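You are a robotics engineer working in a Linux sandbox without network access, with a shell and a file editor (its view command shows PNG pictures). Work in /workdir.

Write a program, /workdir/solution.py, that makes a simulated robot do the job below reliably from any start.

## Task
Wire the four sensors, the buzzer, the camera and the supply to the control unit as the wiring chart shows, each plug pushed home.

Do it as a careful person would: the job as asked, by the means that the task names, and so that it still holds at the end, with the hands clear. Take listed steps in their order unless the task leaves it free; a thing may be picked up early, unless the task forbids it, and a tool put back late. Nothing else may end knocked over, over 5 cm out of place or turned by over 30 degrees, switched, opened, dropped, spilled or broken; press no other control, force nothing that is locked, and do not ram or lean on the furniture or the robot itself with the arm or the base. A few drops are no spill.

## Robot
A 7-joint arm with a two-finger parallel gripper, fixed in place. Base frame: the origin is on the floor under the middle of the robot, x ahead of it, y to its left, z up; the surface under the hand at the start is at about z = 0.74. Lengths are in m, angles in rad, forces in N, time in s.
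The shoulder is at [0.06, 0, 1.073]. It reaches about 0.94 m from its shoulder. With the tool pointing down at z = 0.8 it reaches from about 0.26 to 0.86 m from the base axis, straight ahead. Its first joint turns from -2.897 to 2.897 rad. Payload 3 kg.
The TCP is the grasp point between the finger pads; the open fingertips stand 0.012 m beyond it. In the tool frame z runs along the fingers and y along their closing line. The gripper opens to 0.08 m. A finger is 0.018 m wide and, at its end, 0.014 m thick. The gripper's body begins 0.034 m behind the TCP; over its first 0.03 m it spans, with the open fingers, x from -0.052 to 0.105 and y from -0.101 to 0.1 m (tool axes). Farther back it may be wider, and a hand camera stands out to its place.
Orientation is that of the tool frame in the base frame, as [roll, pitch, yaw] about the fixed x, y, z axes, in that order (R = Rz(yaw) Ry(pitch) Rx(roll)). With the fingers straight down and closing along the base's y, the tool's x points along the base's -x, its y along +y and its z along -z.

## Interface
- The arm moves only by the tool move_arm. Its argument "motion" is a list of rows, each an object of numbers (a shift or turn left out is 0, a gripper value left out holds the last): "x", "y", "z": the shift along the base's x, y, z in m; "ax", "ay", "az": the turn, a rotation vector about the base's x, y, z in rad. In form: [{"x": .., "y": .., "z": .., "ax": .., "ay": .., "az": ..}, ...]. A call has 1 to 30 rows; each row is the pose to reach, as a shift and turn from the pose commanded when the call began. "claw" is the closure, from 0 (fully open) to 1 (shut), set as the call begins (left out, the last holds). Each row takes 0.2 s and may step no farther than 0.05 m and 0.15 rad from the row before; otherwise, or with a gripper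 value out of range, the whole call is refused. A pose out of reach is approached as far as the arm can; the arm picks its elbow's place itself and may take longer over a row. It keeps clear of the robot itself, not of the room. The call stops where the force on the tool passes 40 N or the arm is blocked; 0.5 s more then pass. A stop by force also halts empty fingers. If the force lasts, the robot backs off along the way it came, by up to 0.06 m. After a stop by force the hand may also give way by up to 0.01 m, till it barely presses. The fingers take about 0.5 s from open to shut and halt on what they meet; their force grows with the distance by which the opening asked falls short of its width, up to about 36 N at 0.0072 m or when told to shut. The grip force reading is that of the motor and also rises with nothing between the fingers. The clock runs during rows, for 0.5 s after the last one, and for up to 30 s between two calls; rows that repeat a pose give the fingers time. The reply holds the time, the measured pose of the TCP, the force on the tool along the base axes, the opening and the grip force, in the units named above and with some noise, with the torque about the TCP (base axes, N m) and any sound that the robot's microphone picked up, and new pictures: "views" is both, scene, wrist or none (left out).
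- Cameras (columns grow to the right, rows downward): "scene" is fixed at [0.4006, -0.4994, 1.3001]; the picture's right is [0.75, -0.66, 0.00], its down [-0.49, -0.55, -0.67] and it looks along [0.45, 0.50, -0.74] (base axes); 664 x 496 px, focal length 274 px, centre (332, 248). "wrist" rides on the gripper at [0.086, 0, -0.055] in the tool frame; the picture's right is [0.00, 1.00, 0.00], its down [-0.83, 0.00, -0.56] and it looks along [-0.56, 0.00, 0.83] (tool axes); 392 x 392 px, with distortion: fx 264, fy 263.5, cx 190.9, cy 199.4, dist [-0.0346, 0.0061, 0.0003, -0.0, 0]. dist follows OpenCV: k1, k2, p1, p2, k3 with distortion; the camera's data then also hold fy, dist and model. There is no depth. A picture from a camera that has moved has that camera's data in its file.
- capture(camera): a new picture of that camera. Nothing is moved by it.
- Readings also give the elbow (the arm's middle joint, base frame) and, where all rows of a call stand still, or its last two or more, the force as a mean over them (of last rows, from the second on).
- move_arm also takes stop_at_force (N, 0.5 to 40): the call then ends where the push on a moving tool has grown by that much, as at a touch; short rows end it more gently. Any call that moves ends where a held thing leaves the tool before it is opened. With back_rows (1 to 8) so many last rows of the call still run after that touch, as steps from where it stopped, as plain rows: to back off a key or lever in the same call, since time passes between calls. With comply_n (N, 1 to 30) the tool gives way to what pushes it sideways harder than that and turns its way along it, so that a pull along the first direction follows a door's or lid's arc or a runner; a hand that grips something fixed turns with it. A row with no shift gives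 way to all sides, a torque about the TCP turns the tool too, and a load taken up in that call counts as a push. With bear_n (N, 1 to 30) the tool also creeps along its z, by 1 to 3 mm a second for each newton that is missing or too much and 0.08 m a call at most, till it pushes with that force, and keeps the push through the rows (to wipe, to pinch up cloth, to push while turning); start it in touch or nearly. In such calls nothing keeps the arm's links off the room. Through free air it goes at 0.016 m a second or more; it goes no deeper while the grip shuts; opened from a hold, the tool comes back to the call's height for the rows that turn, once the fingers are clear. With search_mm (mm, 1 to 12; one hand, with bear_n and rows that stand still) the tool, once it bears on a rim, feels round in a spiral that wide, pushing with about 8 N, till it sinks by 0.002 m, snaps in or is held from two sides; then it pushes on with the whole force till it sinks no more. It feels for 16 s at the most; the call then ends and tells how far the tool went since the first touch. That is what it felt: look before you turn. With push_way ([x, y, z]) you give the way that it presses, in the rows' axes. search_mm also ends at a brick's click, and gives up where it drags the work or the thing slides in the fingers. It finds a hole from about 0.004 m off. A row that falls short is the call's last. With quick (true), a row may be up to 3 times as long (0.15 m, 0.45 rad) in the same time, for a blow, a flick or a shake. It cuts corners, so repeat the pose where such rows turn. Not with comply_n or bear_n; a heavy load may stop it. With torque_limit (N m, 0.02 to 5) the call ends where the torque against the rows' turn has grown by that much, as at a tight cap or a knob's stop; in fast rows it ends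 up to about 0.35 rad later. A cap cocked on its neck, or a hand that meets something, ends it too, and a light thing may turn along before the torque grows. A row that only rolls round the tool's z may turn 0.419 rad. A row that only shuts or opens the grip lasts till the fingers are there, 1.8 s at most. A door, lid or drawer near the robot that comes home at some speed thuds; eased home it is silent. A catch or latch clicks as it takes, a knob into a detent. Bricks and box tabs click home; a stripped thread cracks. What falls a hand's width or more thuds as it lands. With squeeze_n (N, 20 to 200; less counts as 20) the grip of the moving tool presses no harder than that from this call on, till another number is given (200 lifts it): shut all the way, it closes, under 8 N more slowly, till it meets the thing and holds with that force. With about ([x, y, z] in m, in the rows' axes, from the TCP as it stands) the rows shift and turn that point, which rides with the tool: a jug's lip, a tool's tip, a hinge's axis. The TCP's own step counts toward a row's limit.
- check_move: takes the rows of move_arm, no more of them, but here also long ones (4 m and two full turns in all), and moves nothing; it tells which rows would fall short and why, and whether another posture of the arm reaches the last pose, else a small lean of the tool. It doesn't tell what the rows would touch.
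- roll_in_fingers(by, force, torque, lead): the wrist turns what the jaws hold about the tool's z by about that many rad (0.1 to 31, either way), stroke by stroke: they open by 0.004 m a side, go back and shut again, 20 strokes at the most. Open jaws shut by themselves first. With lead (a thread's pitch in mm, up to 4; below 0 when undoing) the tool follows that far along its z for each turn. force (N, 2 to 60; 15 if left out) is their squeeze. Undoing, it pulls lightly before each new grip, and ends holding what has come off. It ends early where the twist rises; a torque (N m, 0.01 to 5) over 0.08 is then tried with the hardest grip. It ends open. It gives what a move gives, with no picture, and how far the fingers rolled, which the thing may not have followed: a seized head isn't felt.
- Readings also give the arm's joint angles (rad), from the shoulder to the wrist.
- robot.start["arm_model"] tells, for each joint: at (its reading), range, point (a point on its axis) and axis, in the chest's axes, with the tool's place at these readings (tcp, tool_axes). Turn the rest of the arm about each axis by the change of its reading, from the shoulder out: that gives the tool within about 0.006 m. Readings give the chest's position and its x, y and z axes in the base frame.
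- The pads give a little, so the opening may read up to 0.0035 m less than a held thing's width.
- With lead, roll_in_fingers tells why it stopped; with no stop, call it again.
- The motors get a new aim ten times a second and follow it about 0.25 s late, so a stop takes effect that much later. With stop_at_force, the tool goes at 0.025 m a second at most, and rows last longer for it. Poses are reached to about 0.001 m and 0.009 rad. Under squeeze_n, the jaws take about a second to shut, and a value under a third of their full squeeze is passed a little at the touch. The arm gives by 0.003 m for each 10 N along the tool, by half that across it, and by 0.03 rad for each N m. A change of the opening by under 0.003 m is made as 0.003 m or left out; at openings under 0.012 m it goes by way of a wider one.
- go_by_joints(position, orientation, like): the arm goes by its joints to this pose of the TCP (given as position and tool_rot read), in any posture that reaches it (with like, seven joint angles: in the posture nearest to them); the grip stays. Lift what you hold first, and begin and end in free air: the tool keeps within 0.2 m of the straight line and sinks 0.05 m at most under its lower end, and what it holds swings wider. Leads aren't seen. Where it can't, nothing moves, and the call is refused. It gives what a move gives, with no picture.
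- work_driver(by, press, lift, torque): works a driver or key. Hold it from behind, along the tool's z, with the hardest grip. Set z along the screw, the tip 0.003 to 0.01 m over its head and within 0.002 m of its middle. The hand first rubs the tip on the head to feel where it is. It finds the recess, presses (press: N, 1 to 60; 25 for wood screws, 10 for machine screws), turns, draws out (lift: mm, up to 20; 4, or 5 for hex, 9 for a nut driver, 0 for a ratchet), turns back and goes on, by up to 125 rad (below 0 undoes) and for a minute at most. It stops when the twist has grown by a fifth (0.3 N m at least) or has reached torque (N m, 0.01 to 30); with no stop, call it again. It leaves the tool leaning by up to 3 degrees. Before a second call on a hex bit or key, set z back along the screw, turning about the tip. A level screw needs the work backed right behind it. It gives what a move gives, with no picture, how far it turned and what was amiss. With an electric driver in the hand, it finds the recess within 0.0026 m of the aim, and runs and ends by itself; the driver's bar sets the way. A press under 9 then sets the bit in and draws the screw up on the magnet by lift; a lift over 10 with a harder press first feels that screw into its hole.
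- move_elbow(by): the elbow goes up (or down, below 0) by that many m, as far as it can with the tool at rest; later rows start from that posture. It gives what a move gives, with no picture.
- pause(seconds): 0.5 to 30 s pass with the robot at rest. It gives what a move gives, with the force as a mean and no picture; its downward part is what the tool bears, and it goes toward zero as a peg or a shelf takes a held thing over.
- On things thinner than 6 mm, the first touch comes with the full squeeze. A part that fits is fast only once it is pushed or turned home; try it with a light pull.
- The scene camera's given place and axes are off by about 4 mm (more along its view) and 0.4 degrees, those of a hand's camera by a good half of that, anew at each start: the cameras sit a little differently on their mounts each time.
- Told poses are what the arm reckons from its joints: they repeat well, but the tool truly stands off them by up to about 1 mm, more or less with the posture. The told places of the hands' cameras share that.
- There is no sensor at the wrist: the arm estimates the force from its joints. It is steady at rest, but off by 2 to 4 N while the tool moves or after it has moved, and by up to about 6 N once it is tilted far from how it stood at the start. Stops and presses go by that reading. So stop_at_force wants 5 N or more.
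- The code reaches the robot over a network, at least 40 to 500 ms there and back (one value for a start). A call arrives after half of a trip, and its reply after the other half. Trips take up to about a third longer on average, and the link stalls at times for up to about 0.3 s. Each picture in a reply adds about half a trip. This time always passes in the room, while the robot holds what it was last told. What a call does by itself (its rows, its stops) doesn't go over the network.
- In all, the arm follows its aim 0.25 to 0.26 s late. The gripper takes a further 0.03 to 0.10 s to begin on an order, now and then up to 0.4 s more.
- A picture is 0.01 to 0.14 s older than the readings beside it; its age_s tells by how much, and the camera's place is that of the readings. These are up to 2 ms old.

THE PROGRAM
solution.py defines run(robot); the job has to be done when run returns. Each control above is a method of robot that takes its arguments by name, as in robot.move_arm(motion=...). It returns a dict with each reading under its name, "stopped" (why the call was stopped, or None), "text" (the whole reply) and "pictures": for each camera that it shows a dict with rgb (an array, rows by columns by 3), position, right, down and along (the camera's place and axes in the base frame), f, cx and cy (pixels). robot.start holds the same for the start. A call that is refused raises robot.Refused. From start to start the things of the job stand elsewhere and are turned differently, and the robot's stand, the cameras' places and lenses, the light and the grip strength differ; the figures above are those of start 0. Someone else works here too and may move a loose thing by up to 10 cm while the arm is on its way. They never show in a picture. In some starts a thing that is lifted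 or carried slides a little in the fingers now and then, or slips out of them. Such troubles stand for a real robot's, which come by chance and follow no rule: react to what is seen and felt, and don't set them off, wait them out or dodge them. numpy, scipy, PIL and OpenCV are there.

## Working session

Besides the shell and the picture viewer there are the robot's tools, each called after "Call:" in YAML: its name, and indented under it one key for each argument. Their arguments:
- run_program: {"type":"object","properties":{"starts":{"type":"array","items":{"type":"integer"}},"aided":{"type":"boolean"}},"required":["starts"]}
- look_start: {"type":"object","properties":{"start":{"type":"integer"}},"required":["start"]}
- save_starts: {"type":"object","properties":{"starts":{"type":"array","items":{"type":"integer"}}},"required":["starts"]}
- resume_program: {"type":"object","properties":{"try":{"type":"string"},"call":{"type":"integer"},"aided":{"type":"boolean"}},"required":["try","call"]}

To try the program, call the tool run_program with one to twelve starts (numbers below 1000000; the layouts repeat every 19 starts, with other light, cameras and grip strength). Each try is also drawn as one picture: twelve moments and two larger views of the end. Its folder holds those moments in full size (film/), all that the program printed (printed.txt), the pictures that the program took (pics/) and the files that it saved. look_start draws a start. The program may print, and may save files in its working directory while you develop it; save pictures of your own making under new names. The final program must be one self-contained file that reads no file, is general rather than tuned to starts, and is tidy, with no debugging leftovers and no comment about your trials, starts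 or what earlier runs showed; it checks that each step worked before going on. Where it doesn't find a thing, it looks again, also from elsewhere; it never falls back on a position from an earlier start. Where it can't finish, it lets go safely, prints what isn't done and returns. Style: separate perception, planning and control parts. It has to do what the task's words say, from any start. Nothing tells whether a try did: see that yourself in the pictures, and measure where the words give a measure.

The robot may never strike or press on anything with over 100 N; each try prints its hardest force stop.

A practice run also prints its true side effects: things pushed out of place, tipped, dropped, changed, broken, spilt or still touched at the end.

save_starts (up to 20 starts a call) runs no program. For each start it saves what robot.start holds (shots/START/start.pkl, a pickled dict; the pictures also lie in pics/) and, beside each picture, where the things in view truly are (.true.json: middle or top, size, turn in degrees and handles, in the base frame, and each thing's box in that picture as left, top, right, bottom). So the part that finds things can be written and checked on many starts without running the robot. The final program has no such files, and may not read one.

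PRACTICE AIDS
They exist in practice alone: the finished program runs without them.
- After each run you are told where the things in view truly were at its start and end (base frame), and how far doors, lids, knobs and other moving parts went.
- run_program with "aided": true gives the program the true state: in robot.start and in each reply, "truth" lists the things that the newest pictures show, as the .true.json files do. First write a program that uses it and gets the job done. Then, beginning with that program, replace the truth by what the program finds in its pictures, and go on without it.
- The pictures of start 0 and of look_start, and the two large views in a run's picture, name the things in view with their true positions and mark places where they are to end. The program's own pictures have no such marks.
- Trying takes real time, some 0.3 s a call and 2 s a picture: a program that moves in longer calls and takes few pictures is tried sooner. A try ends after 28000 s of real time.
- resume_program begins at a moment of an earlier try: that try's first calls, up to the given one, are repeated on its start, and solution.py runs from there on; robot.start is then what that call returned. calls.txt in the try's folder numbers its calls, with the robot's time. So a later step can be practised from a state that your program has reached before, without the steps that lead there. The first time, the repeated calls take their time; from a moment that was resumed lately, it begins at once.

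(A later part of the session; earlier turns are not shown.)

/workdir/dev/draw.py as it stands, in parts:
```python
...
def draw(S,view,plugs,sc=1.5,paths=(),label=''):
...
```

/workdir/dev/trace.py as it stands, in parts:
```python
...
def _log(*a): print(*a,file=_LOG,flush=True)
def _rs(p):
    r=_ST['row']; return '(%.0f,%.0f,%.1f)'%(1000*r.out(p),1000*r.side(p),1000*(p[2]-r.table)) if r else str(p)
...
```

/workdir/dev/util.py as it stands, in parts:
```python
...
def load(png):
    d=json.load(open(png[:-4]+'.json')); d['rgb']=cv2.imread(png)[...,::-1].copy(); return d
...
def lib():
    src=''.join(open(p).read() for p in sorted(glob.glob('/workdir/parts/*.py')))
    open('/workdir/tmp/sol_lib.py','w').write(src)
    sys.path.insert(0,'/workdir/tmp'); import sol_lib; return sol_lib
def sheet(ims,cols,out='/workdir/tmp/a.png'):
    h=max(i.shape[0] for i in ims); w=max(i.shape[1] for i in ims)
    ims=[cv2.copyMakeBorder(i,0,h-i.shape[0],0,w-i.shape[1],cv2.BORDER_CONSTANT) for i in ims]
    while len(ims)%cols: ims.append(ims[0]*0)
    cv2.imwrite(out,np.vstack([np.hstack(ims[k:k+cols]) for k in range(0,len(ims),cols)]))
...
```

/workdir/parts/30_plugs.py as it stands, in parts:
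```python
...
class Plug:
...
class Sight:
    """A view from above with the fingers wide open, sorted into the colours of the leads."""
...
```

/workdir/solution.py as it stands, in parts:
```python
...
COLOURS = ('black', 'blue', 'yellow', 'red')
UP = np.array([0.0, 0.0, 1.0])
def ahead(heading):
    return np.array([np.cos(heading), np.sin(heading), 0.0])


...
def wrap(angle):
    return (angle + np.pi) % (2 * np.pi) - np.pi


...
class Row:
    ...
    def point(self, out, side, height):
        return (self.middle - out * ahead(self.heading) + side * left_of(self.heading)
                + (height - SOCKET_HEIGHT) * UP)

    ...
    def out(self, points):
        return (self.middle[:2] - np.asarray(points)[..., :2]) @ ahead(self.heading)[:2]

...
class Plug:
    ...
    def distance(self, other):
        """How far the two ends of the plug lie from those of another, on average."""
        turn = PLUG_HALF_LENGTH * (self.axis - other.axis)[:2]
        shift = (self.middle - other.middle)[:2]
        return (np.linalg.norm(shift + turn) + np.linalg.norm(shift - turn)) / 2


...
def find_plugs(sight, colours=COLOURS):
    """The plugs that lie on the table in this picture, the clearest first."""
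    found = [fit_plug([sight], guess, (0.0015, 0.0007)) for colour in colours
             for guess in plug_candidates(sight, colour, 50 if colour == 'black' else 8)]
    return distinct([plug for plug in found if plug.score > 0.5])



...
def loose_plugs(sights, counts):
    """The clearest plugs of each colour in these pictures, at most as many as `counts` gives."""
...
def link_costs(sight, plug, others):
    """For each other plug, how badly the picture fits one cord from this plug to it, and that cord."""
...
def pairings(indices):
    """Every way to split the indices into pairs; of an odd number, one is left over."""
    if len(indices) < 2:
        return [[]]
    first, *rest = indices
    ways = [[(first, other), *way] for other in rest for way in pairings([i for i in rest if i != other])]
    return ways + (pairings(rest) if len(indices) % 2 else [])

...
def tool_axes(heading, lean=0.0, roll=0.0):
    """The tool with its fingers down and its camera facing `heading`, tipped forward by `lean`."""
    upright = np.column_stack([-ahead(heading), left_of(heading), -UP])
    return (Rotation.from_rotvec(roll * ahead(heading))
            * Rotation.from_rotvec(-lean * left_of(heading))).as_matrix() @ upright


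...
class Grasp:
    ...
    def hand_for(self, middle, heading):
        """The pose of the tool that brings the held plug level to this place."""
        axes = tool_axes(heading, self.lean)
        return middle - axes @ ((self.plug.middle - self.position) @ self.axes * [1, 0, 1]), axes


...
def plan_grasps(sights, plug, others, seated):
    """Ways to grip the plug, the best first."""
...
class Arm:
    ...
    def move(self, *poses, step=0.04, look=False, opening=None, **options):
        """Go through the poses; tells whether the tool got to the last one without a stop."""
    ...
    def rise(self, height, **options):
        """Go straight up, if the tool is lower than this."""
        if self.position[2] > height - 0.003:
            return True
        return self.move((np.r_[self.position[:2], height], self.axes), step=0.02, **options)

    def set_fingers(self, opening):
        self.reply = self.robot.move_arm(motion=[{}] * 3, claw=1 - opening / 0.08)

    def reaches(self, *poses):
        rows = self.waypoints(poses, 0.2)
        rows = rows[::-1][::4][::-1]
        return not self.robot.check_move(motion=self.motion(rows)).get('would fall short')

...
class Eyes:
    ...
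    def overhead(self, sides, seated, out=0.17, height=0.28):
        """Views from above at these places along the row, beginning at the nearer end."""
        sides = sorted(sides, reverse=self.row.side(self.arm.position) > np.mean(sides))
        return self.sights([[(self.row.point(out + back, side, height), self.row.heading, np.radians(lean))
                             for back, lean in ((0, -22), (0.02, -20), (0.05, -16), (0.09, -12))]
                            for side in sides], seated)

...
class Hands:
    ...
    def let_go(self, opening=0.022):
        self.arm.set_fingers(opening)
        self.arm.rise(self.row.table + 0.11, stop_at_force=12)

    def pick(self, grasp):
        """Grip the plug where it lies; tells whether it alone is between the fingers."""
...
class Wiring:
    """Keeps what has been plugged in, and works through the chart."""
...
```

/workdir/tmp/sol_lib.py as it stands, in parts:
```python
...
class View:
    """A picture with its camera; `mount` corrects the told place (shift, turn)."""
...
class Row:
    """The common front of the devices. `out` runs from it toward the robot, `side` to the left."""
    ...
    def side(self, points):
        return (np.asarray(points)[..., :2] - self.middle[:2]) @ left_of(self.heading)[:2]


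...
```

```bash
cd /workdir; for s in 0 2 6; do echo == $s; grep -v "loose:\|pairs\|partner" runs/009_start$s/log.txt | grep "STEP\|close\|grasp\|bear_n\|stopped\|real\|unreach" | cut -c1-200 | head -60; done | cut -c1-170 | head -150
```

```text
== 0
STEP unit A black(143,154,8.0) h-11 p0 s0.79 [T3 e-0.6,0.1,0.4 dh-0 tp0]
 close black(143,155,8.5) h-11 p0 s0.82 [T3 e-1.2,0.5,0.9 dh-0 tp0]
 grasp cost 0.00 off -6.0 rise 9.5 open 26 lean 12 roll 0 entry [0. 0. 0.]
  #43 t81 2 {'bear_n': 30, 'search_mm': 5} (22,113,44.9) w15.1 F [-3.5, -0.7, -0.9] snap [0.0085, -0.0008, 0.0017] stopped in row 2: it sank and bears again, or is held f
STEP sensor A black(114,215,8.0) h40 p0 s0.82 [T2 e-0.3,1.5,0.4 dh-1 tp0]
 close black(114,215,8.5) h40 p0 s0.85 [T2 e-0.3,1.5,0.9 dh-1 tp0]
 grasp cost 0.00 off -6.0 rise 9.5 open 26 lean 12 roll 0 entry [0. 0. 0.]
  #76 t154 2 {'bear_n': 30, 'search_mm': 5} (20,344,43.9) w15.1 F [-1.8, 0.4, 3.1] snap [0.0084, -0.0012, 0.0008] stopped in row 2: it sank and bears again, or is held fr
STEP unit C black(75,-225,9.0) h17 p-4 s0.82 [T7 e-0.1,1.0,1.4 dh-0 tp0]
 close black(76,-226,9.0) h17 p-1 s0.83 [T7 e-0.8,0.7,1.4 dh-0 tp0]
 grasp cost 0.00 off -6.2 rise 9.6 open 26 lean 13 roll -0 entry [0. 0. 0.]
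  #106 t229 2 {'bear_n': 30, 'search_mm': 5} (21,37,44.8) w15.1 F [-0.2, 0.7, -1.6] snap [0.0085, -0.0011, 0.0015] stopped in row 2: it sank and bears again, or is held f
STEP sensor C black(76,-152,10.0) h-48 p-1 s0.73 [T6 e0.4,1.0,0.4 dh-91 tp7]
 close black(76,-153,10.0) h-48 p-4 s0.76 [T6 e0.0,0.6,0.4 dh-91 tp7]
 grasp cost 11.00 off -0.8 rise 11.5 open 26 lean 16 roll 0 entry [0. 0. 0.]
  #133 t279 5 {'stop_at_force': 7} (76,-153,29.3) w26.3 F [-1.0, -0.6, 1.1]   stopped in row 4: the force on the tool changed by as much as was asked; the commanded pose 
STEP sensor C black(77,-152,9.0) h-48 p-2 s0.74 [T6 e1.0,1.7,0.4 dh-90 tp5]
 close black(77,-153,9.5) h-48 p-3 s0.75 [T6 e1.1,1.0,0.9 dh-90 tp5]
 grasp cost 12.51 off -0.6 rise 11.5 open 21 lean 15 roll -0 entry [0. 0. 0.]
  #160 t328 5 {'stop_at_force': 7} (77,-153,29.1) w21.1 F [-0.4, 0.2, 0.6]   stopped in row 4: the force on the tool changed by as much as was asked; the commanded pose n
STEP sensor C black(77,-153,9.5) h-51 p-4 s0.75 [T6 e0.5,1.6,0.9 dh-90 tp5]
 close black(78,-153,10.5) h-51 p-6 s0.76 [T6 e0.1,1.9,1.9 dh-90 tp5]
 grasp cost 10.58 off -1.2 rise 11.5 open 21 lean 18 roll 0 entry [0. 0. 0.]
  #187 t377 5 {'stop_at_force': 7} (78,-153,29.2) w21.1 F [-2.8, 1.3, 4.9]   stopped in row 3: the force on the tool changed by as much as was asked; the commanded pose n
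STEP sensor C black(78,-153,10.0) h-53 p-3 s0.76 [T6 e0.1,1.9,1.4 dh-92 tp5]
 close black(78,-153,10.5) h-52 p-6 s0.76 [T6 e0.1,1.9,1.9 dh-91 tp5]
 grasp cost 10.66 off -1.2 rise 11.5 open 21 lean 18 roll 0 entry [0. 0. 0.]
  #214 t426 5 {'stop_at_force': 7} (78,-152,29.3) w20.8 F [-4.5, 1.5, 9.1]   stopped in row 3: the force on the tool changed by as much as was asked; the commanded pose n
STEP sensor C black(78,-152,10.5) h-52 p-4 s0.75 [T6 e0.1,2.3,1.9 dh-90 tp5]
 close black(78,-153,10.0) h-52 p-4 s0.76 [T6 e-0.2,1.9,1.4 dh-90 tp5]
 grasp cost 10.10 off -0.8 rise 11.5 open 21 lean 16 roll -0 entry [0. 0. 0.]
  #241 t476 5 {'stop_at_force': 7} (78,-153,29.2) w21.1 F [-1.7, 0.0, 2.6]   stopped in row 4: the force on the tool changed by as much as was asked; the commanded pose n
STEP sensor C black(78,-152,8.5) h-54 p1 s0.75 [T6 e1.0,1.8,-0.1 dh-91 tp5]
 close black(78,-153,10.0) h-52 p-5 s0.79 [T6 e0.4,1.0,1.4 dh-89 tp5]
 grasp cost 9.85 off -1.0 rise 11.5 open 21 lean 17 roll 0 entry [0. 0. 0.]
  #268 t525 5 {'stop_at_force': 7} (78,-154,29.1) w21.3 F [-0.9, -0.5, 0.6]   stopped in row 4: the force on the tool changed by as much as was asked; the commanded pose 
STEP sensor C black(78,-153,8.5) h-54 p0 s0.74 [T6 e0.6,1.4,-0.1 dh-91 tp5]
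 close black(79,-153,9.5) h-52 p-3 s0.77 [T6 e-0.1,1.3,0.9 dh-89 tp5]
 grasp cost 10.42 off -0.6 rise 11.5 open 21 lean 15 roll 0 entry [0. 0. 0.]
  #295 t575 5 {'stop_at_force': 7} (78,-153,28.9) w20.8 F [-1.7, -0.2, 1.7]   stopped in row 4: the force on the tool changed by as much as was asked; the commanded pose 
STEP sensor C black(80,-152,9.0) h-55 p0 s0.76 [T6 e0.8,2.1,0.4 dh-91 tp3]
 close black(79,-153,9.0) h-55 p-2 s0.78 [T6 e0.2,1.3,0.4 dh-91 tp3]
 grasp cost 8.98 off -0.4 rise 11.5 open 21 lean 18 roll 0 entry [0. 0. 0.]
  #322 t625 5 {'stop_at_force': 7} (80,-153,29.6) w20.5 F [-0.7, -1.0, 2.5]   stopped in row 3: the force on the tool changed by as much as was asked; the commanded pose 
STEP sensor C black(79,-152,8.5) h-56 p0 s0.75 [T6 e1.2,1.9,-0.1 dh-91 tp3]
 close black(79,-153,9.5) h-55 p-2 s0.77 [T6 e0.2,1.4,0.9 dh-90 tp3]
 grasp cost 8.61 off -0.4 rise 11.5 open 21 lean 18 roll 0 entry [0. 0. 0.]
  #348 t673 5 {'stop_at_force': 7} (79,-153,29.6) w20.3 F [-2.5, -1.6, 3.2]   stopped in row 3: the force on the tool changed by as much as was asked; the commanded pose 
STEP sensor C black(79,-152,8.0) h-56 p0 s0.75 [T6 e1.4,2.2,-0.6 dh-91 tp3]
 close black(79,-153,9.5) h-55 p-2 s0.76 [T6 e0.1,1.2,0.9 dh-90 tp3]
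 grasp cost 8.63 off -0.4 rise 11.5 open 21 lean 18 roll 0 entry [0. 0. 0.]
  #374 t721 5 {'stop_at_force': 7} (79,-154,29.3) w20.8 F [-1.5, -0.2, 1.5]   stopped in row 4: the force on the tool changed by as much as was asked; the commanded pose 
STEP sensor C black(79,-152,8.0) h-56 p0 s0.73 [T6 e0.5,1.3,-0.6 dh-91 tp3]
 close black(80,-152,9.5) h-55 p0 s0.77 [T6 e-0.2,1.1,0.9 dh-90 tp3]
 grasp cost 9.29 off 0.0 rise 11.5 open 21 lean 16 roll 0 entry [0. 0. 0.]
  #400 t770 5 {'stop_at_force': 7} (79,-153,29.8) w21.1 F [-1.6, 0.4, 3.5]   stopped in row 3: the force on the tool changed by as much as was asked; the commanded pose n
STEP sensor C black(79,-152,8.5) h-56 p0 s0.75 [T6 e0.4,1.6,-0.1 dh-91 tp3]
 close black(79,-153,9.0) h-55 p-2 s0.77 [T6 e-0.2,0.8,0.4 dh-90 tp3]
 grasp cost 9.19 off -0.4 rise 11.5 open 21 lean 18 roll 0 entry [0. 0. 0.]
  #426 t818 5 {'stop_at_force': 7} (79,-152,29.6) w20.5 F [-0.5, -0.3, 2.6]   stopped in row 3: the force on the tool changed by as much as was asked; the commanded pose 
== 2
STEP sensor D black(109,9,8.0) h6 p0 s0.78 [T4 e-0.6,-0.0,1.1 dh-0 tp0]
 close black(109,9,9.0) h6 p-1 s0.80 [T4 e-1.3,0.1,2.1 dh-0 tp0]
 grasp cost 0.00 off -6.2 rise 9.6 open 26 lean 13 roll 0 entry [0. 0. 0.]
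  #43 t101 2 {'bear_n': 30, 'search_mm': 5} (22,180,45.0) w15.1 F [-2.0, 0.1, -1.2] snap [0.006, 0.0061, 0.0017] stopped in row 2: it sank and bears again, or is held fro
STEP unit D black(98,-37,8.0) h-50 p0 s0.80 [T5 e-0.2,-0.7,1.1 dh0 tp0]
 close black(98,-37,8.5) h-50 p0 s0.83 [T5 e-0.1,-1.2,1.6 dh0 tp0]
 grasp cost 0.00 off -6.0 rise 9.5 open 26 lean 12 roll -0 entry [0. 0. 0.]
  #73 t174 2 {'bear_n': 30, 'search_mm': 5} (20,1,44.5) w15.2 F [-0.8, -2.4, -1.1] snap [0.0053, 0.0057, 0.0014] stopped in row 2: it sank and bears again, or is held fro
STEP sensor B black(40,291,8.0) h-5 p0 s0.69 [T2 e-0.6,-0.7,1.1 dh-1 tp0]
   unreachable
 close black(40,291,8.5) h-5 p-1 s0.79 [T2 e-0.6,-0.7,1.6 dh-1 tp0]
 grasp cost 0.00 off -6.2 rise 9.6 open 26 lean 13 roll -0 entry [0. 0. 0.]
  #103 t243 2 {'bear_n': 30, 'search_mm': 5} (20,291,44.8) w15.1 F [-1.3, -2.3, 0.3] snap [0.0059, 0.0063, 0.0016] stopped in row 2: it sank and bears again, or is held f
STEP unit B black(43,241,8.0) h-1 p0 s0.68 [T3 e-0.1,-0.6,1.1 dh0 tp0]
 close black(43,241,9.0) h-1 p0 s0.73 [T3 e-0.4,-0.3,2.1 dh0 tp0]
 grasp cost 0.44 off -6.0 rise 9.5 open 26 lean 12 roll 0 entry [0. 0. 0.]
  #132 t319 2 {'bear_n': 30, 'search_mm': 5} (21,77,45.4) w15.1 F [-2.5, -1.5, 0.7] snap [0.0056, 0.0063, 0.002] stopped in row 2: it sank and bears again, or is held fro
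STEP unit C black(109,-232,8.5) h16 p-2 s0.84 [T7 e-0.9,0.3,1.6 dh-1 tp0]
 close black(109,-232,8.5) h16 p-2 s0.84 [T7 e-0.4,0.5,1.6 dh-1 tp0]
 grasp cost 0.00 off -6.3 rise 9.7 open 26 lean 14 roll -0 entry [0. 0. 0.]
  #161 t400 2 {'bear_n': 30, 'search_mm': 5} (21,39,44.2) w15.1 F [-0.4, -1.5, 1.6] snap [0.0048, 0.0054, 0.0008] stopped in row 2: it sank and bears again, or is held fr
STEP sensor C black(116,-182,10.0) h-68 p-3 s0.78 [T6 e0.2,-0.1,1.1 dh-0 tp7]
 close black(117,-182,10.0) h-68 p-5 s0.76 [T6 e0.4,-0.6,1.1 dh-0 tp7]
 grasp cost 0.00 off -6.8 rise 10.0 open 26 lean 17 roll -0 entry [0. 0. 0.]
  #191 t488 2 {'bear_n': 30, 'search_mm': 5} (20,236,45.6) w15.1 F [-2.5, -4.8, 2.6] snap [0.0057, 0.0065, 0.002] stopped in row 2: it sank and bears again, or is held fr
STEP buzzer blue(52,-337,8.0) h7 p0 s0.90 [T9 e-0.9,-0.2,1.1 dh0 tp0]
 close blue(52,-337,8.5) h7 p-1 s0.96 [T9 e-0.9,-0.2,1.6 dh0 tp0]
 grasp cost 0.08 off -6.2 rise 9.6 open 26 lean 13 roll -0 entry [0. 0. 0.]
  #216 t556 2 {'bear_n': 30, 'search_mm': 5} (21,-186,44.5) w15.1 F [-0.1, -1.3, -1.5] snap [0.0053, 0.006, 0.001] stopped in row 2: it sank and bears again, or is held f
STEP unit BUZZ blue(52,-281,8.0) h-46 p0 s0.91 [T8 e-0.1,-0.4,1.1 dh-1 tp0]
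 close blue(53,-281,8.5) h-46 p-1 s0.94 [T8 e-0.6,-0.4,1.6 dh-1 tp0]
 grasp cost 0.50 off -6.2 rise 9.5 open 26 lean 13 roll 7 entry [0. 0. 0.]
  #241 t626 2 {'bear_n': 30, 'search_mm': 5} (20,-37,43.1) w15.2 F [-1.7, -3.1, 0.3] snap [0.0049, 0.0046, 0.0004] stopped in row 2: it sank and bears again, or is held f
STEP unit 12V red(117,-92,8.0) h4 p0 s0.75
 close red(118,-92,8.5) h5 p-1 s0.80
 grasp cost 73.14 off -0.2 rise 11.5 open 21 lean 13 roll 0 entry [0. 0. 0.]
  #266 t708 2 {'bear_n': 30, 'search_mm': 5} (17,-114,45.7) w15.8 F [-19.2, -20.4, 4.2] snap [0.0056, 0.0054, -0.0001] 
STEP supply red(81,-169,8.0) h-21 p0 s0.77
 close red(82,-169,8.0) h-21 p0 s0.77
 grasp cost 0.54 off -9.0 rise 9.5 open 26 lean 12 roll 0 entry [0. 0. 0.]
  #291 t773 2 {'bear_n': 30, 'search_mm': 5} (23,-336,44.6) w15.1 F [-1.1, -0.5, 0.6] snap [0.0057, 0.006, 0.0018] stopped in row 2: it sank and bears again, or is held f
STEP unit CAM yellow(52,194,8.0) h-1 p0 s0.76
 close yellow(53,193,8.5) h-2 p-2 s0.78
 grasp cost 12.96 off -0.3 rise 9.5 open 26 lean 14 roll -0 entry [0. 0. 0.]
  #312 t815 5 {'stop_at_force': 7} (53,195,39.7) w25.5 F [-2.2, -1.1, 3.7]   stopped in row 3: the force on the tool changed by as much as was asked; the commanded pose n
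STEP unit CAM yellow(52,193,8.0) h-1 p0 s0.75
 close yellow(53,193,8.5) h-1 p-1 s0.77
 grasp cost 13.39 off -0.2 rise 9.5 open 26 lean 13 roll -0 entry [0. 0. 0.]
  #333 t857 5 {'stop_at_force': 7} (53,194,40.0) w26.3 F [-1.4, -0.4, 3.0]   stopped in row 3: the force on the tool changed by as much as was asked; the commanded pose n
STEP unit CAM yellow(52,193,8.0) h0 p0 s0.76
 close yellow(53,193,8.5) h-3 p-2 s0.77
 grasp cost 14.67 off -0.3 rise 9.5 open 26 lean 14 roll 0 entry [0. 0. 0.]
  #354 t899 5 {'stop_at_force': 7} (53,194,39.4) w26.5 F [0.0, -2.7, 3.3]   stopped in row 3: the force on the tool changed by as much as was asked; the commanded pose no
STEP unit CAM yellow(52,193,8.0) h0 p0 s0.76
 close yellow(53,193,8.5) h-1 p-1 s0.79
 grasp cost 14.59 off -0.2 rise 9.5 open 26 lean 13 roll -0 entry [0. 0. 0.]
  #375 t941 5 {'stop_at_force': 7} (52,193,38.8) w26.4 F [-2.3, -3.1, 4.2]   stopped in row 3: the force on the tool changed by as much as was asked; the commanded pose n
STEP unit CAM yellow(52,193,8.0) h-1 p0 s0.75
 close yellow(53,193,8.5) h-2 p-2 s0.78
 grasp cost 13.31 off -0.3 rise 9.5 open 26 lean 14 roll -0 entry [0. 0. 0.]
== 6
STEP unit A black(69,164,9.5) h-13 p-4 s0.74 [T3 e-1.1,1.0,1.8 dh1 tp0]
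 close black(69,164,9.5) h-13 p-5 s0.79 [T3 e-1.1,1.0,1.8 dh1 tp0]
 grasp cost 0.00 off -6.8 rise 10.0 open 26 lean 17 roll 0 entry [0. 0. 0.]
  #43 t80 2 {'bear_n': 30, 'search_mm': 5} (22,113,44.9) w15.0 F [-0.5, 0.1, 0.5] snap [0.0074, -0.0001, 0.0018] stopped in row 2: it sank and bears again, or is held fro
STEP sensor A black(53,211,8.0) h11 p0 s0.79 [T2 e0.4,1.4,0.3 dh1 tp0]
 close black(54,211,8.5) h9 p-1 s0.77 [T2 e-0.1,1.5,0.8 dh-1 tp0]
 grasp cost 0.00 off -6.2 rise 9.6 open 26 lean 13 roll 0 entry [0. 0. 0.]
  #76 t152 2 {'bear_n': 30, 'search_mm': 5} (21,344,44.2) w15.0 F [-0.6, 0.3, -0.3] snap [0.0082, -0.001, 0.0012] stopped in row 2: it sank and bears again, or is held fr
STEP unit B black(55,261,8.0) h-7 p0 s0.74 [T1 e0.4,1.1,0.3 dh-0 tp0]
 close black(55,261,8.5) h-7 p-2 s0.75 [T1 e0.3,1.6,0.8 dh-0 tp0]
 grasp cost 0.00 off -6.3 rise 9.7 open 26 lean 14 roll -0 entry [0. 0. 0.]
  #109 t221 2 {'bear_n': 30, 'search_mm': 5} (21,75,44.1) w15.0 F [-1.3, -0.6, -0.5] snap [0.0071, -0.0004, 0.001] stopped in row 2: it sank and bears again, or is held f
STEP sensor B black(44,310,8.0) h30 p0 s0.72 [T0 e1.1,0.4,0.3 dh2 tp0]
 close black(44,309,8.5) h30 p-1 s0.75 [T0 e0.5,0.2,0.8 dh2 tp0]
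 grasp cost 0.00 off -6.2 rise 9.6 open 26 lean 13 roll -0 entry [0. 0. 0.]
  #142 t290 2 {'bear_n': 30, 'search_mm': 5} (23,288,44.6) w15.0 F [5.1, -0.1, -0.7]  [0.0062, -0.0017, 0.0013] stopped in row 2: it sank and bears again, or is held from
STEP sensor B black(77,301,8.0) h15 p0 s0.61 [T0 e1.1,1.2,-1.7 dh-0 tp10]
 close black(78,301,11.0) h16 p-6 s0.75 [T0 e-0.5,1.1,1.3 dh1 tp10]
 grasp cost 3.18 off -1.0 rise 9.5 open 21 lean 18 roll 0 entry [0. 0. 0.]
  #178 t368 2 {'bear_n': 30, 'search_mm': 5} (19,289,46.3) w15.1 F [-1.4, -0.6, -0.3] snap [0.0086, -0.0011, 0.0031] stopped in row 2: it sank and bears again, or is held
STEP sensor C black(49,30,8.0) h-9 p0 s0.71 [T4 e0.2,1.3,0.3 dh1 tp0]
 close black(50,31,9.0) h-11 p0 s0.73 [T4 e-0.9,1.7,1.3 dh-1 tp0]
 grasp cost 0.14 off -6.0 rise 9.5 open 26 lean 12 roll 0 entry [0. 0. 0.]
  #209 t438 2 {'bear_n': 30, 'search_mm': 5} (22,234,44.9) w15.0 F [-2.6, 0.1, -0.3] snap [0.0082, -0.0007, 0.0014] stopped in row 2: it sank and bears again, or is held 
STEP unit C black(55,-15,8.0) h-35 p0 s0.67 [T5 e-0.1,1.7,0.3 dh1 tp0]
 close black(56,-15,8.5) h-36 p-2 s0.78 [T5 e-0.6,0.7,0.8 dh-0 tp0]
 grasp cost 0.00 off -6.3 rise 9.7 open 26 lean 14 roll -0 entry [0. 0. 0.]
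```

```bash
cd /workdir && tail -qn1 runs/009_start*/log.txt; cat > dev/ev.py <<'E'
import sys; sys.path.insert(0,'/workdir/dev')
from util import *; from draw import draw
S=lib()
def events(run): return pickle.load(open(f'/workdir/runs/{run}/events.pkl','rb'))
def plug(d): return S.Plug(*d['plug'])
def rowof(e): return S.Row(*e['row'][:3])
def sights(e,seated=True):
    row=rowof(e); return [S.Sight(S.View(p,e['row'][3]),row,[plug(d) for d in e['seated']] if seated else []) for p in e['pics']]
def truth(e): return [S.Plug(t['name'].split()[0],np.array(t['centre']),np.radians(t['yaw']+90),np.radians(90-t['tilt'])) for t in (e['truth'] or []) if 'plug' in t['name']]
if __name__=='__main__':
    # usage: ev.py scale cols run:ev[,ev] ...
    sc,cols=float(sys.argv[1]),int(sys.argv[2]); ims=[]
    for a in sys.argv[3:]:
        run,ks=a.split(':'); E=events(run)
        for k in ks.split(','):
            k,_,sub=k.partition('.'); e=E[int(k)]; row=rowof(e)
            V=[S.View(p,e['row'][3]) for p in e['pics']]
            if e['kind']=='overhead': V.sort(key=lambda v:-row.side(v.place))
            P=[plug(v['plug']) for t,v in e['notes'] if t=='close']
            ims+=[draw(S,v,P,sc,label=f'{run[-7:]} {k}.{i}') for i,v in enumerate(V) if not sub or str(i) in sub]
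    sheet(ims,cols)
E
grep -n " ev " runs/009_start2/log.txt | tail -3;grep -n " ev " runs/009_start6/log.txt | tail -3; python3 dev/ev.py 1.1 4 009_start0:9 009_start2:-1 009_start6:-1
```

```text
real time 1274 cpu 329
real time 2434 cpu 191
real time 1558 cpu 190
320: ev 48 overhead #565 4
324: ev 49 around #572 3
335: ev 50 overhead #590 4
317: ev 49 overhead #576 4
321: ev 50 around #583 3
328: ev 51 overhead #597 4
```

View /workdir/tmp/a.png

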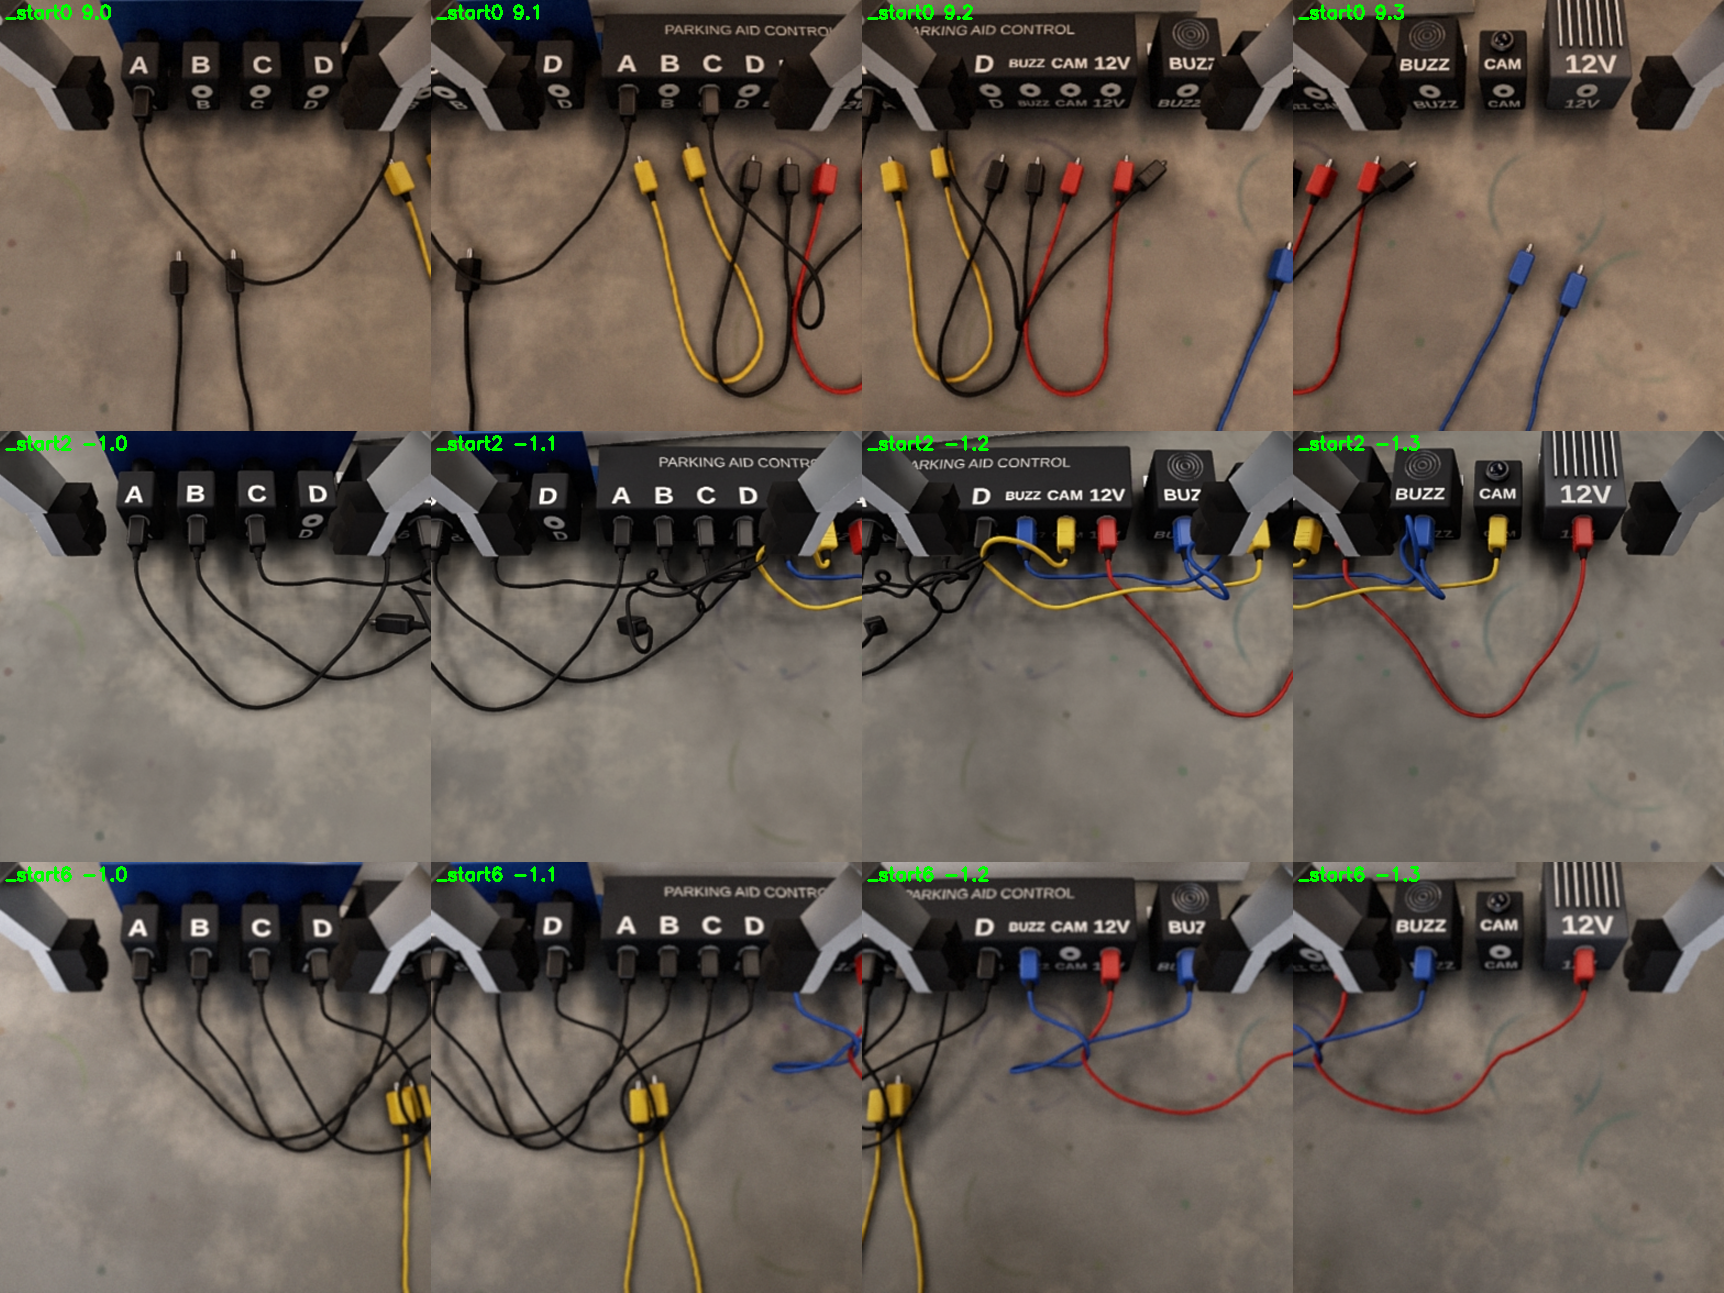

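```bash
cd /workdir && python3 dev/ev.py 1.1 4 009_start0:1 009_start2:1 009_start6:1
```

```text
(no output)
```

View /workdir/tmp/a.png

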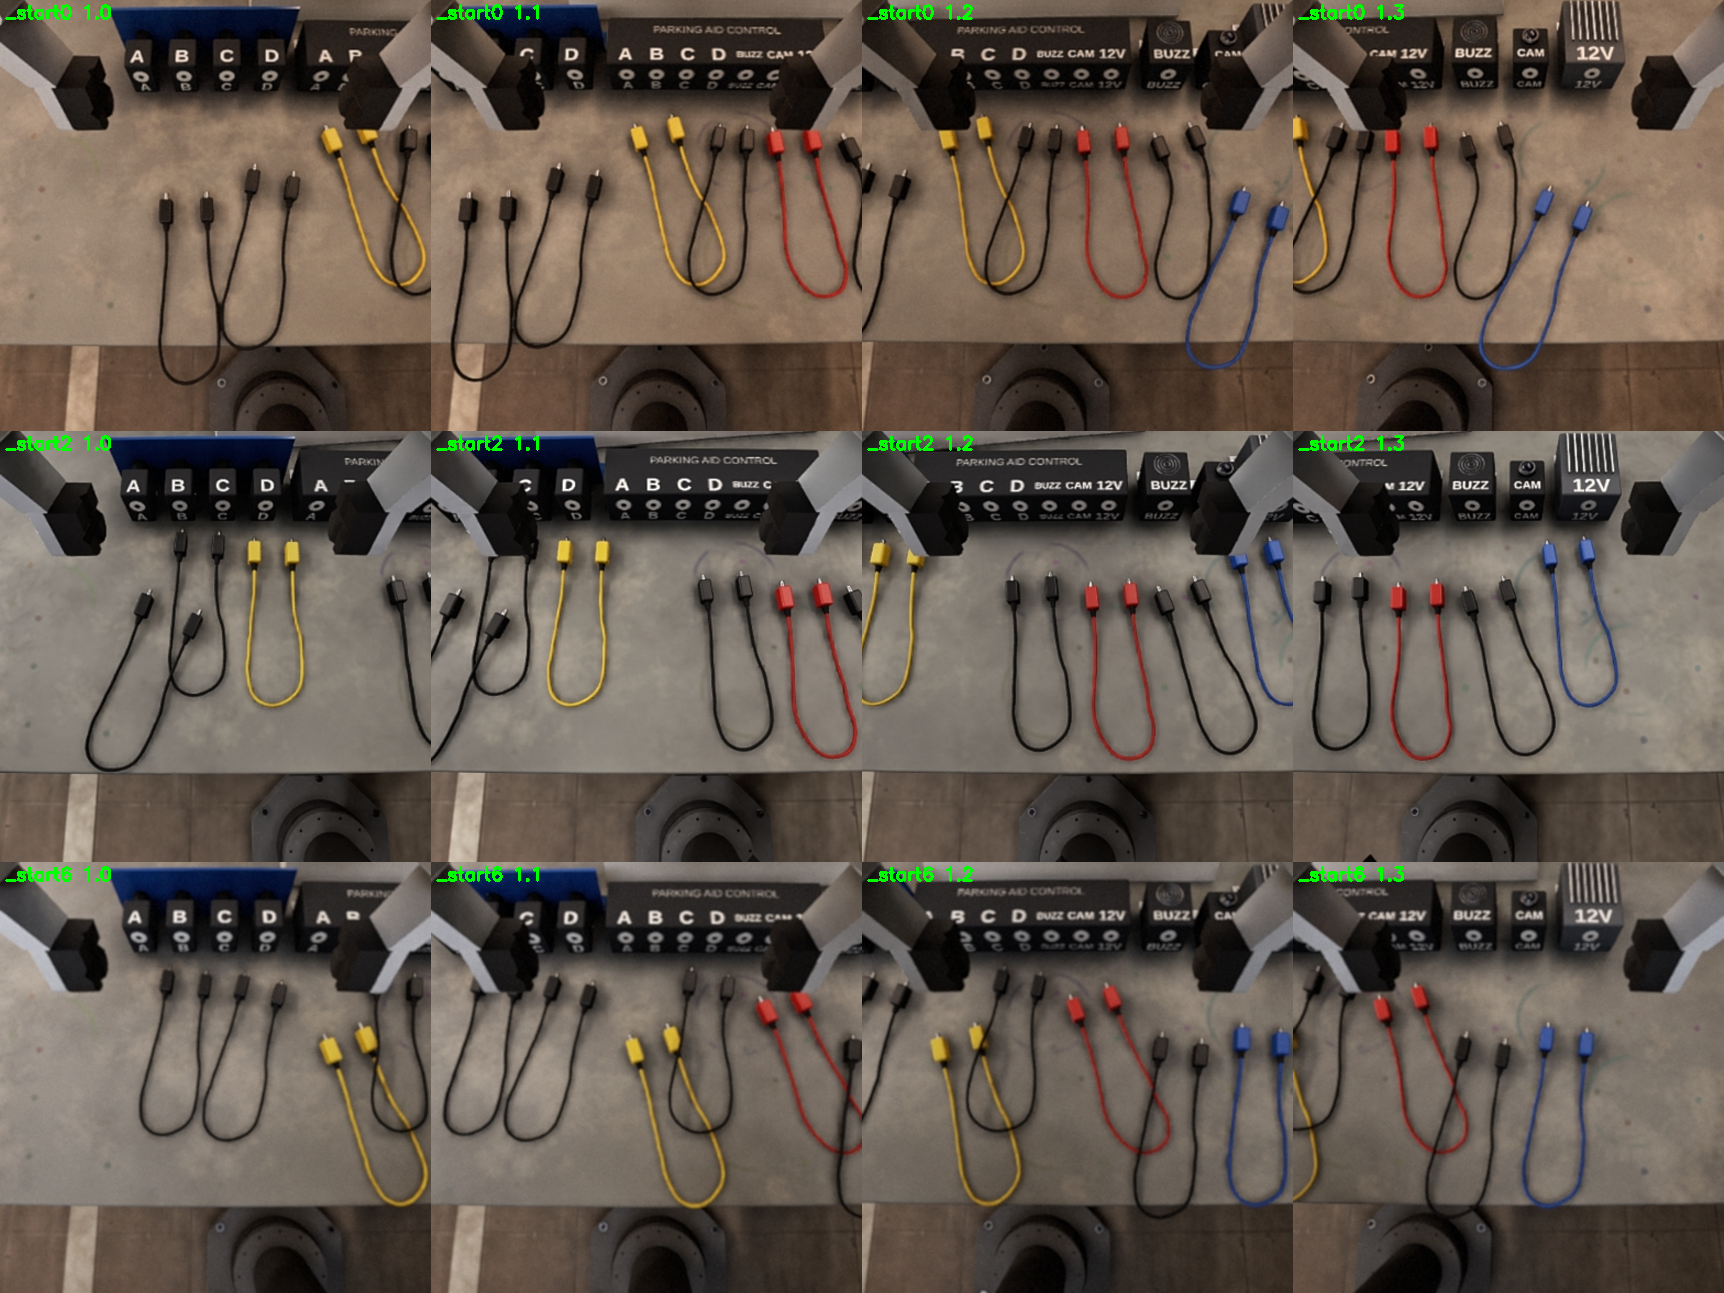

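```bash
cd /workdir && cat > dev/x4.py <<'E'

def xleads(job):
    sights=job.eyes.overhead([-0.22,0,0.22],list(job.seated.values()),out=0.23,height=0.36)
    loose=loose_plugs(sights,dict(black=8,blue=2,yellow=2,red=2)); leads=[]
    for c in COLOURS:
        P=[p for p in loose if p.colour==c]; best={}
        for i,p in enumerate(P):
            for s in sights:
                for j,l in enumerate(link_costs(s,p,P)):
                    if j>i and l[0]<best.get((i,j),(99,))[0]: best[i,j]=l
        way=min(pairings(list(range(len(P)))),key=lambda w:sum(best[p][0] for p in w))
        leads+=[(P[i],P[j],best[i,j][1]) for i,j in way]
    return sights,loose,leads
def xpull(job,lead):
    arm,row=job.arm,job.row; a,b,curve=lead
    need=0.22-min(row.out(a.middle),row.out(b.middle))
    if need<0.02 or curve is None: return
    k=len(curve)//2; g=curve[k].copy(); t=curve[k+2]-curve[k-2]; h=np.arctan2(t[1],t[0])
    h=min((h,h+np.pi),key=lambda x:abs(wrap(x-np.arctan2(g[1],g[0]))))
    R=tool_axes(h); g[2]=row.table+0.012
    _log('PULL',a.colour,_rs(g),need)
    arm.move((g+0.1*UP,R),(g+0.015*UP,R),opening=0.016)
    arm.move((g-0.003*UP,R),stop_at_force=6,step=0.005)
    arm.move((arm.position+0.001*UP,R)); arm.set_fingers(0)
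    e=g-need*ahead(row.heading)+0.004*UP
    _log(' reach',arm.reaches((e,R)),np.hypot(*e[:2]))
    arm.move((g+0.004*UP,R),(e,R),step=0.015)
    arm.set_fingers(0.016); arm.rise(row.table+0.11)
def xpush(job,lead,sights):
    arm,row=job.arm,job.row
    for p in lead[:2]:
        if row.out(p.middle)>0.2: continue
        s=job.eyes.overhead([row.side(p.middle)],[],out=row.out(p.middle)+0.04,height=0.26)
        c=[q for q in find_plugs(s[0],[p.colour]) if q.score>0.6]; p=min(c,key=lambda q:q.distance(p))
        g=plan_grasps(s,p,[],[])[0]
        if job.hands.pick(g):
            pos,R=g.hand_for(row.point(0.22,row.side(p.middle),0.009),row.heading)
            arm.move((arm.position+0.008*UP,arm.axes),(pos+0.008*UP,R),(pos,R),step=0.015); job.hands.let_go()
def xwork(job):
    sights,loose,leads=xleads(job)
    leads.sort(key=lambda l:-job.row.out(l[0].middle))
    bymode=job.row.out(np.zeros(3))>0.7
    for k,lead in enumerate(leads):
        if job.row.heading>0.4: xpush(job,lead,sights)
        else: xpull(job,lead)
        job.eyes.overhead([job.row.side(lead[0].middle)],[],out=0.25,height=0.36)
    job.eyes.overhead([-0.22,0,0.22],[],out=0.25,height=0.36)
Wiring.work=xwork
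E
cat parts/*.py dev/trace.py dev/x4.py > solution.py
```

```text
(no output)
```

Call:
run_program:
  starts: [0,6,2,5]

```text
start 0: the program ran to its end; ended at 175 s after 113 calls; force stops 1, the hardest at 40 N; side effects: none; picture: runs/010_start0/film.png
truly, at the start (base frame, m): black lead middle [0.422, 0.221, 0.743]; black plug middle [0.538, 0.25, 0.748], turned -88.0 degrees; black plug middle [0.54, 0.2, 0.748], turned -88.0 degrees; black lead middle [0.457, 0.141, 0.743]; black plug middle [0.576, 0.144, 0.748], turned -101.0 degrees; black plug middle [0.567, 0.095, 0.748], turned -101.0 degrees; black lead middle [0.516, -0.063, 0.745]; black plug middle [0.632, -0.064, 0.748], turned -102.0 degrees; black plug middle [0.629, -0.101, 0.748], turned -95.0 degrees; black lead middle [0.512, -0.265, 0.743]; black plug middle [0.619, -0.238, 0.748], turned -73.0 degrees; black plug middle [0.634, -0.285, 0.748], turned -73.0 degrees; blue lead middle [0.429, -0.31, 0.743]; blue plug middle [0.546, -0.333, 0.748], turned -113.0 degrees; blue plug middle [0.526, -0.379, 0.748], turned -113.0 degrees; yellow lead middle [0.527, -0.019, 0.743]
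truly, at the end (base frame, m): black lead middle [0.368, 0.223, 0.737]; black plug middle [0.482, 0.252, 0.748], turned -90.0 degrees; black plug middle [0.486, 0.197, 0.748], turned -90.0 degrees; black lead middle [0.367, 0.147, 0.739]; black plug middle [0.485, 0.164, 0.748], turned -97.0 degrees; black plug middle [0.48, 0.105, 0.748], turned -96.0 degrees; black lead middle [0.498, -0.06, 0.744]; black plug middle [0.613, -0.058, 0.748], turned -101.0 degrees; black plug middle [0.614, -0.098, 0.748], turned -101.0 degrees; black lead middle [0.508, -0.266, 0.743]; black plug middle [0.616, -0.238, 0.748], turned -76.0 degrees; black plug middle [0.631, -0.285, 0.748], turned -79.0 degrees; blue lead middle [0.367, -0.302, 0.738]; blue plug middle [0.488, -0.306, 0.748], turned -106.0 degrees; blue plug middle [0.469, -0.362, 0.748], turned -105.0 degrees; yellow lead middle [0.531, -0.018, 0.743]
Not done: [('black', 'sensor A'), ('black', 'unit A'), ('black', 'sensor B'), ('black', 'unit B'), ('black', 'sensor C'), ('black', 'unit C'), ('black', 'sensor D'), ('black', 'unit D'), ('blue', 'unit BUZZ'), ('blue', 'buzzer'), ('yellow', 'unit CAM'), ('yellow', 'camera'), ('red', 'unit 12V'), ('red', 'supply')]

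start 6: the program ran to its end; ended at 166 s after 119 calls; force stops 1, the hardest at 53 N; side effects: none; picture: runs/010_start6/film.png
truly, at the start (base frame, m): black lead middle [0.492, 0.24, 0.743]; black plug middle [0.61, 0.251, 0.748], turned -97.0 degrees; black plug middle [0.604, 0.201, 0.748], turned -97.0 degrees; black lead middle [0.484, 0.157, 0.743]; black plug middle [0.603, 0.152, 0.748], turned -104.0 degrees; black plug middle [0.591, 0.104, 0.748], turned -104.0 degrees; black lead middle [0.491, -0.041, 0.749]; black plug middle [0.61, -0.03, 0.748], turned -100.0 degrees; black plug middle [0.601, -0.079, 0.748], turned -100.0 degrees; black lead middle [0.397, -0.239, 0.744]; black plug middle [0.516, -0.235, 0.748], turned -101.0 degrees; black plug middle [0.507, -0.284, 0.748], turned -100.0 degrees; blue lead middle [0.41, -0.349, 0.743]; blue plug middle [0.529, -0.339, 0.748], turned -97.0 degrees; blue plug middle [0.523, -0.389, 0.748], turned -97.0 degrees; yellow lead middle [0.412, -0.017, 0.743]
truly, at the end (base frame, m): black lead middle [0.315, 0.248, 0.738]; black plug middle [0.436, 0.275, 0.748], turned -92.0 degrees; black plug middle [0.425, 0.206, 0.748], turned -94.0 degrees; black lead middle [0.316, 0.166, 0.737]; black plug middle [0.441, 0.185, 0.748], turned -95.0 degrees; black plug middle [0.421, 0.121, 0.748], turned -94.0 degrees; black lead middle [0.402, -0.052, 0.746]; black plug middle [0.519, -0.034, 0.748], turned -96.0 degrees; black plug middle [0.517, -0.082, 0.748], turned -98.0 degrees; black lead middle [0.282, -0.274, 0.717]; black plug middle [0.359, -0.217, 0.752], turned -82.0 degrees; black plug middle [0.413, -0.274, 0.749], turned -87.0 degrees; blue lead middle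 [0.317, -0.344, 0.738]; blue plug middle [0.434, -0.322, 0.748], turned -95.0 degrees; blue plug middle [0.43, -0.384, 0.748], turned -94.0 degrees; yellow lead middle [0.296, 0.03, 0.705]
Not done: [('black', 'sensor A'), ('black', 'unit A'), ('black', 'sensor B'), ('black', 'unit B'), ('black', 'sensor C'), ('black', 'unit C'), ('black', 'sensor D'), ('black', 'unit D'), ('blue', 'unit BUZZ'), ('blue', 'buzzer'), ('yellow', 'unit CAM'), ('yellow', 'camera'), ('red', 'unit 12V'), ('red', 'supply')]

start 2: the program ran to its end; ended at 370 s after 153 calls; force stops 0; side effects: none; picture: runs/010_start2/film.png
truly, at the start (base frame, m): black lead middle [0.018, 0.634, 0.744]; black plug middle [0.111, 0.713, 0.748], turned -63.0 degrees; black plug middle [0.137, 0.65, 0.748], turned -68.0 degrees; black lead middle [0.136, 0.643, 0.743]; black plug middle [0.204, 0.743, 0.748], turned -49.0 degrees; black plug middle [0.237, 0.705, 0.748], turned -49.0 degrees; black lead middle [0.301, 0.389, 0.743]; black plug middle [0.355, 0.495, 0.748], turned -39.0 degrees; black plug middle [0.394, 0.464, 0.748], turned -39.0 degrees; black lead middle [0.448, 0.234, 0.743]; black plug middle [0.482, 0.348, 0.748], turned -28.0 degrees; black plug middle [0.526, 0.324, 0.748], turned -28.0 degrees; blue lead middle [0.549, 0.214, 0.743]; blue plug middle [0.6, 0.321, 0.748], turned -38.0 degrees; blue plug middle [0.64, 0.291, 0.748], turned -38.0 degrees; yellow lead middle [0.197, 0.566, 0.743]
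truly, at the end (base frame, m): black lead middle [-0.068, 0.549, 0.733]; black plug middle [0.005, 0.647, 0.749], turned -51.0 degrees; black plug middle [0.052, 0.577, 0.748], turned -63.0 degrees; black lead middle [0.006, 0.582, 0.743]; black plug middle [0.099, 0.62, 0.748], turned -84.0 degrees; black plug middle [0.142, 0.576, 0.748], turned -84.0 degrees; black lead middle [0.206, 0.327, 0.74]; black plug middle [0.273, 0.418, 0.748], turned -48.0 degrees; black plug middle [0.319, 0.381, 0.748], turned -61.0 degrees; black lead middle [0.376, 0.181, 0.742]; black plug middle [0.413, 0.279, 0.748], turned -44.0 degrees; black plug middle [0.484, 0.262, 0.748], turned -47.0 degrees; blue lead middle [0.426, 0.121, 0.741]; blue plug middle [0.497, 0.232, 0.748], turned -42.0 degrees; blue plug middle [0.521, 0.17, 0.748], turned -44.0 degrees; yellow lead middle [0.117, 0.438, 0.741]
Not done: [('black', 'sensor A'), ('black', 'unit A'), ('black', 'sensor B'), ('black', 'unit B'), ('black', 'sensor C'), ('black', 'unit C'), ('black', 'sensor D'), ('black', 'unit D'), ('blue', 'unit BUZZ'), ('blue', 'buzzer'), ('yellow', 'unit CAM'), ('yellow', 'camera'), ('red', 'unit 12V'), ('red', 'supply')]

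start 5: the program ran to its end; ended at 330 s after 153 calls; force stops 0; side effects: none; picture: runs/010_start5/film.png
truly, at the start (base frame, m): black lead middle [0.145, 0.557, 0.743]; black plug middle [0.219, 0.65, 0.748], turned -51.0 degrees; black plug middle [0.251, 0.612, 0.748], turned -51.0 degrees; black lead middle [0.217, 0.372, 0.743]; black plug middle [0.271, 0.478, 0.748], turned -39.0 degrees; black plug middle [0.31, 0.447, 0.748], turned -39.0 degrees; black lead middle [0.358, 0.338, 0.743]; black plug middle [0.424, 0.436, 0.748], turned -46.0 degrees; black plug middle [0.459, 0.4, 0.748], turned -46.0 degrees; black lead middle [0.571, 0.17, 0.743]; black plug middle [0.563, 0.289, 0.748], turned -8.0 degrees; black plug middle [0.612, 0.282, 0.748], turned -8.0 degrees; blue lead middle [0.615, 0.072, 0.743]; blue plug middle [0.63, 0.191, 0.748], turned -16.0 degrees; blue plug middle [0.676, 0.174, 0.748], turned -20.0 degrees; yellow lead middle [0.272, 0.422, 0.744]
truly, at the end (base frame, m): black lead middle [0.064, 0.47, 0.74]; black plug middle [0.13, 0.562, 0.748], turned -48.0 degrees; black plug middle [0.177, 0.525, 0.748], turned -61.0 degrees; black lead middle [0.145, 0.354, 0.734]; black plug middle [0.223, 0.449, 0.748], turned -54.0 degrees; black plug middle [0.253, 0.395, 0.748], turned -51.0 degrees; black lead middle [0.283, 0.242, 0.739]; black plug middle [0.34, 0.351, 0.748], turned -41.0 degrees; black plug middle [0.387, 0.301, 0.748], turned -44.0 degrees; yellow lead middle [0.207, 0.338, 0.741]; yellow plug middle [0.255, 0.442, 0.748], turned -46.0 degrees; yellow plug middle [0.31, 0.409, 0.748], turned -56.0 degrees; red plug middle [0.417, 0.32, 0.748], turned -35.0 degrees
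Not done: [('black', 'sensor A'), ('black', 'unit A'), ('black', 'sensor B'), ('black', 'unit B'), ('black', 'sensor C'), ('black', 'unit C'), ('black', 'sensor D'), ('black', 'unit D'), ('blue', 'unit BUZZ'), ('blue', 'buzzer'), ('yellow', 'unit CAM'), ('yellow', 'camera'), ('red', 'unit 12V'), ('red', 'supply')]
```

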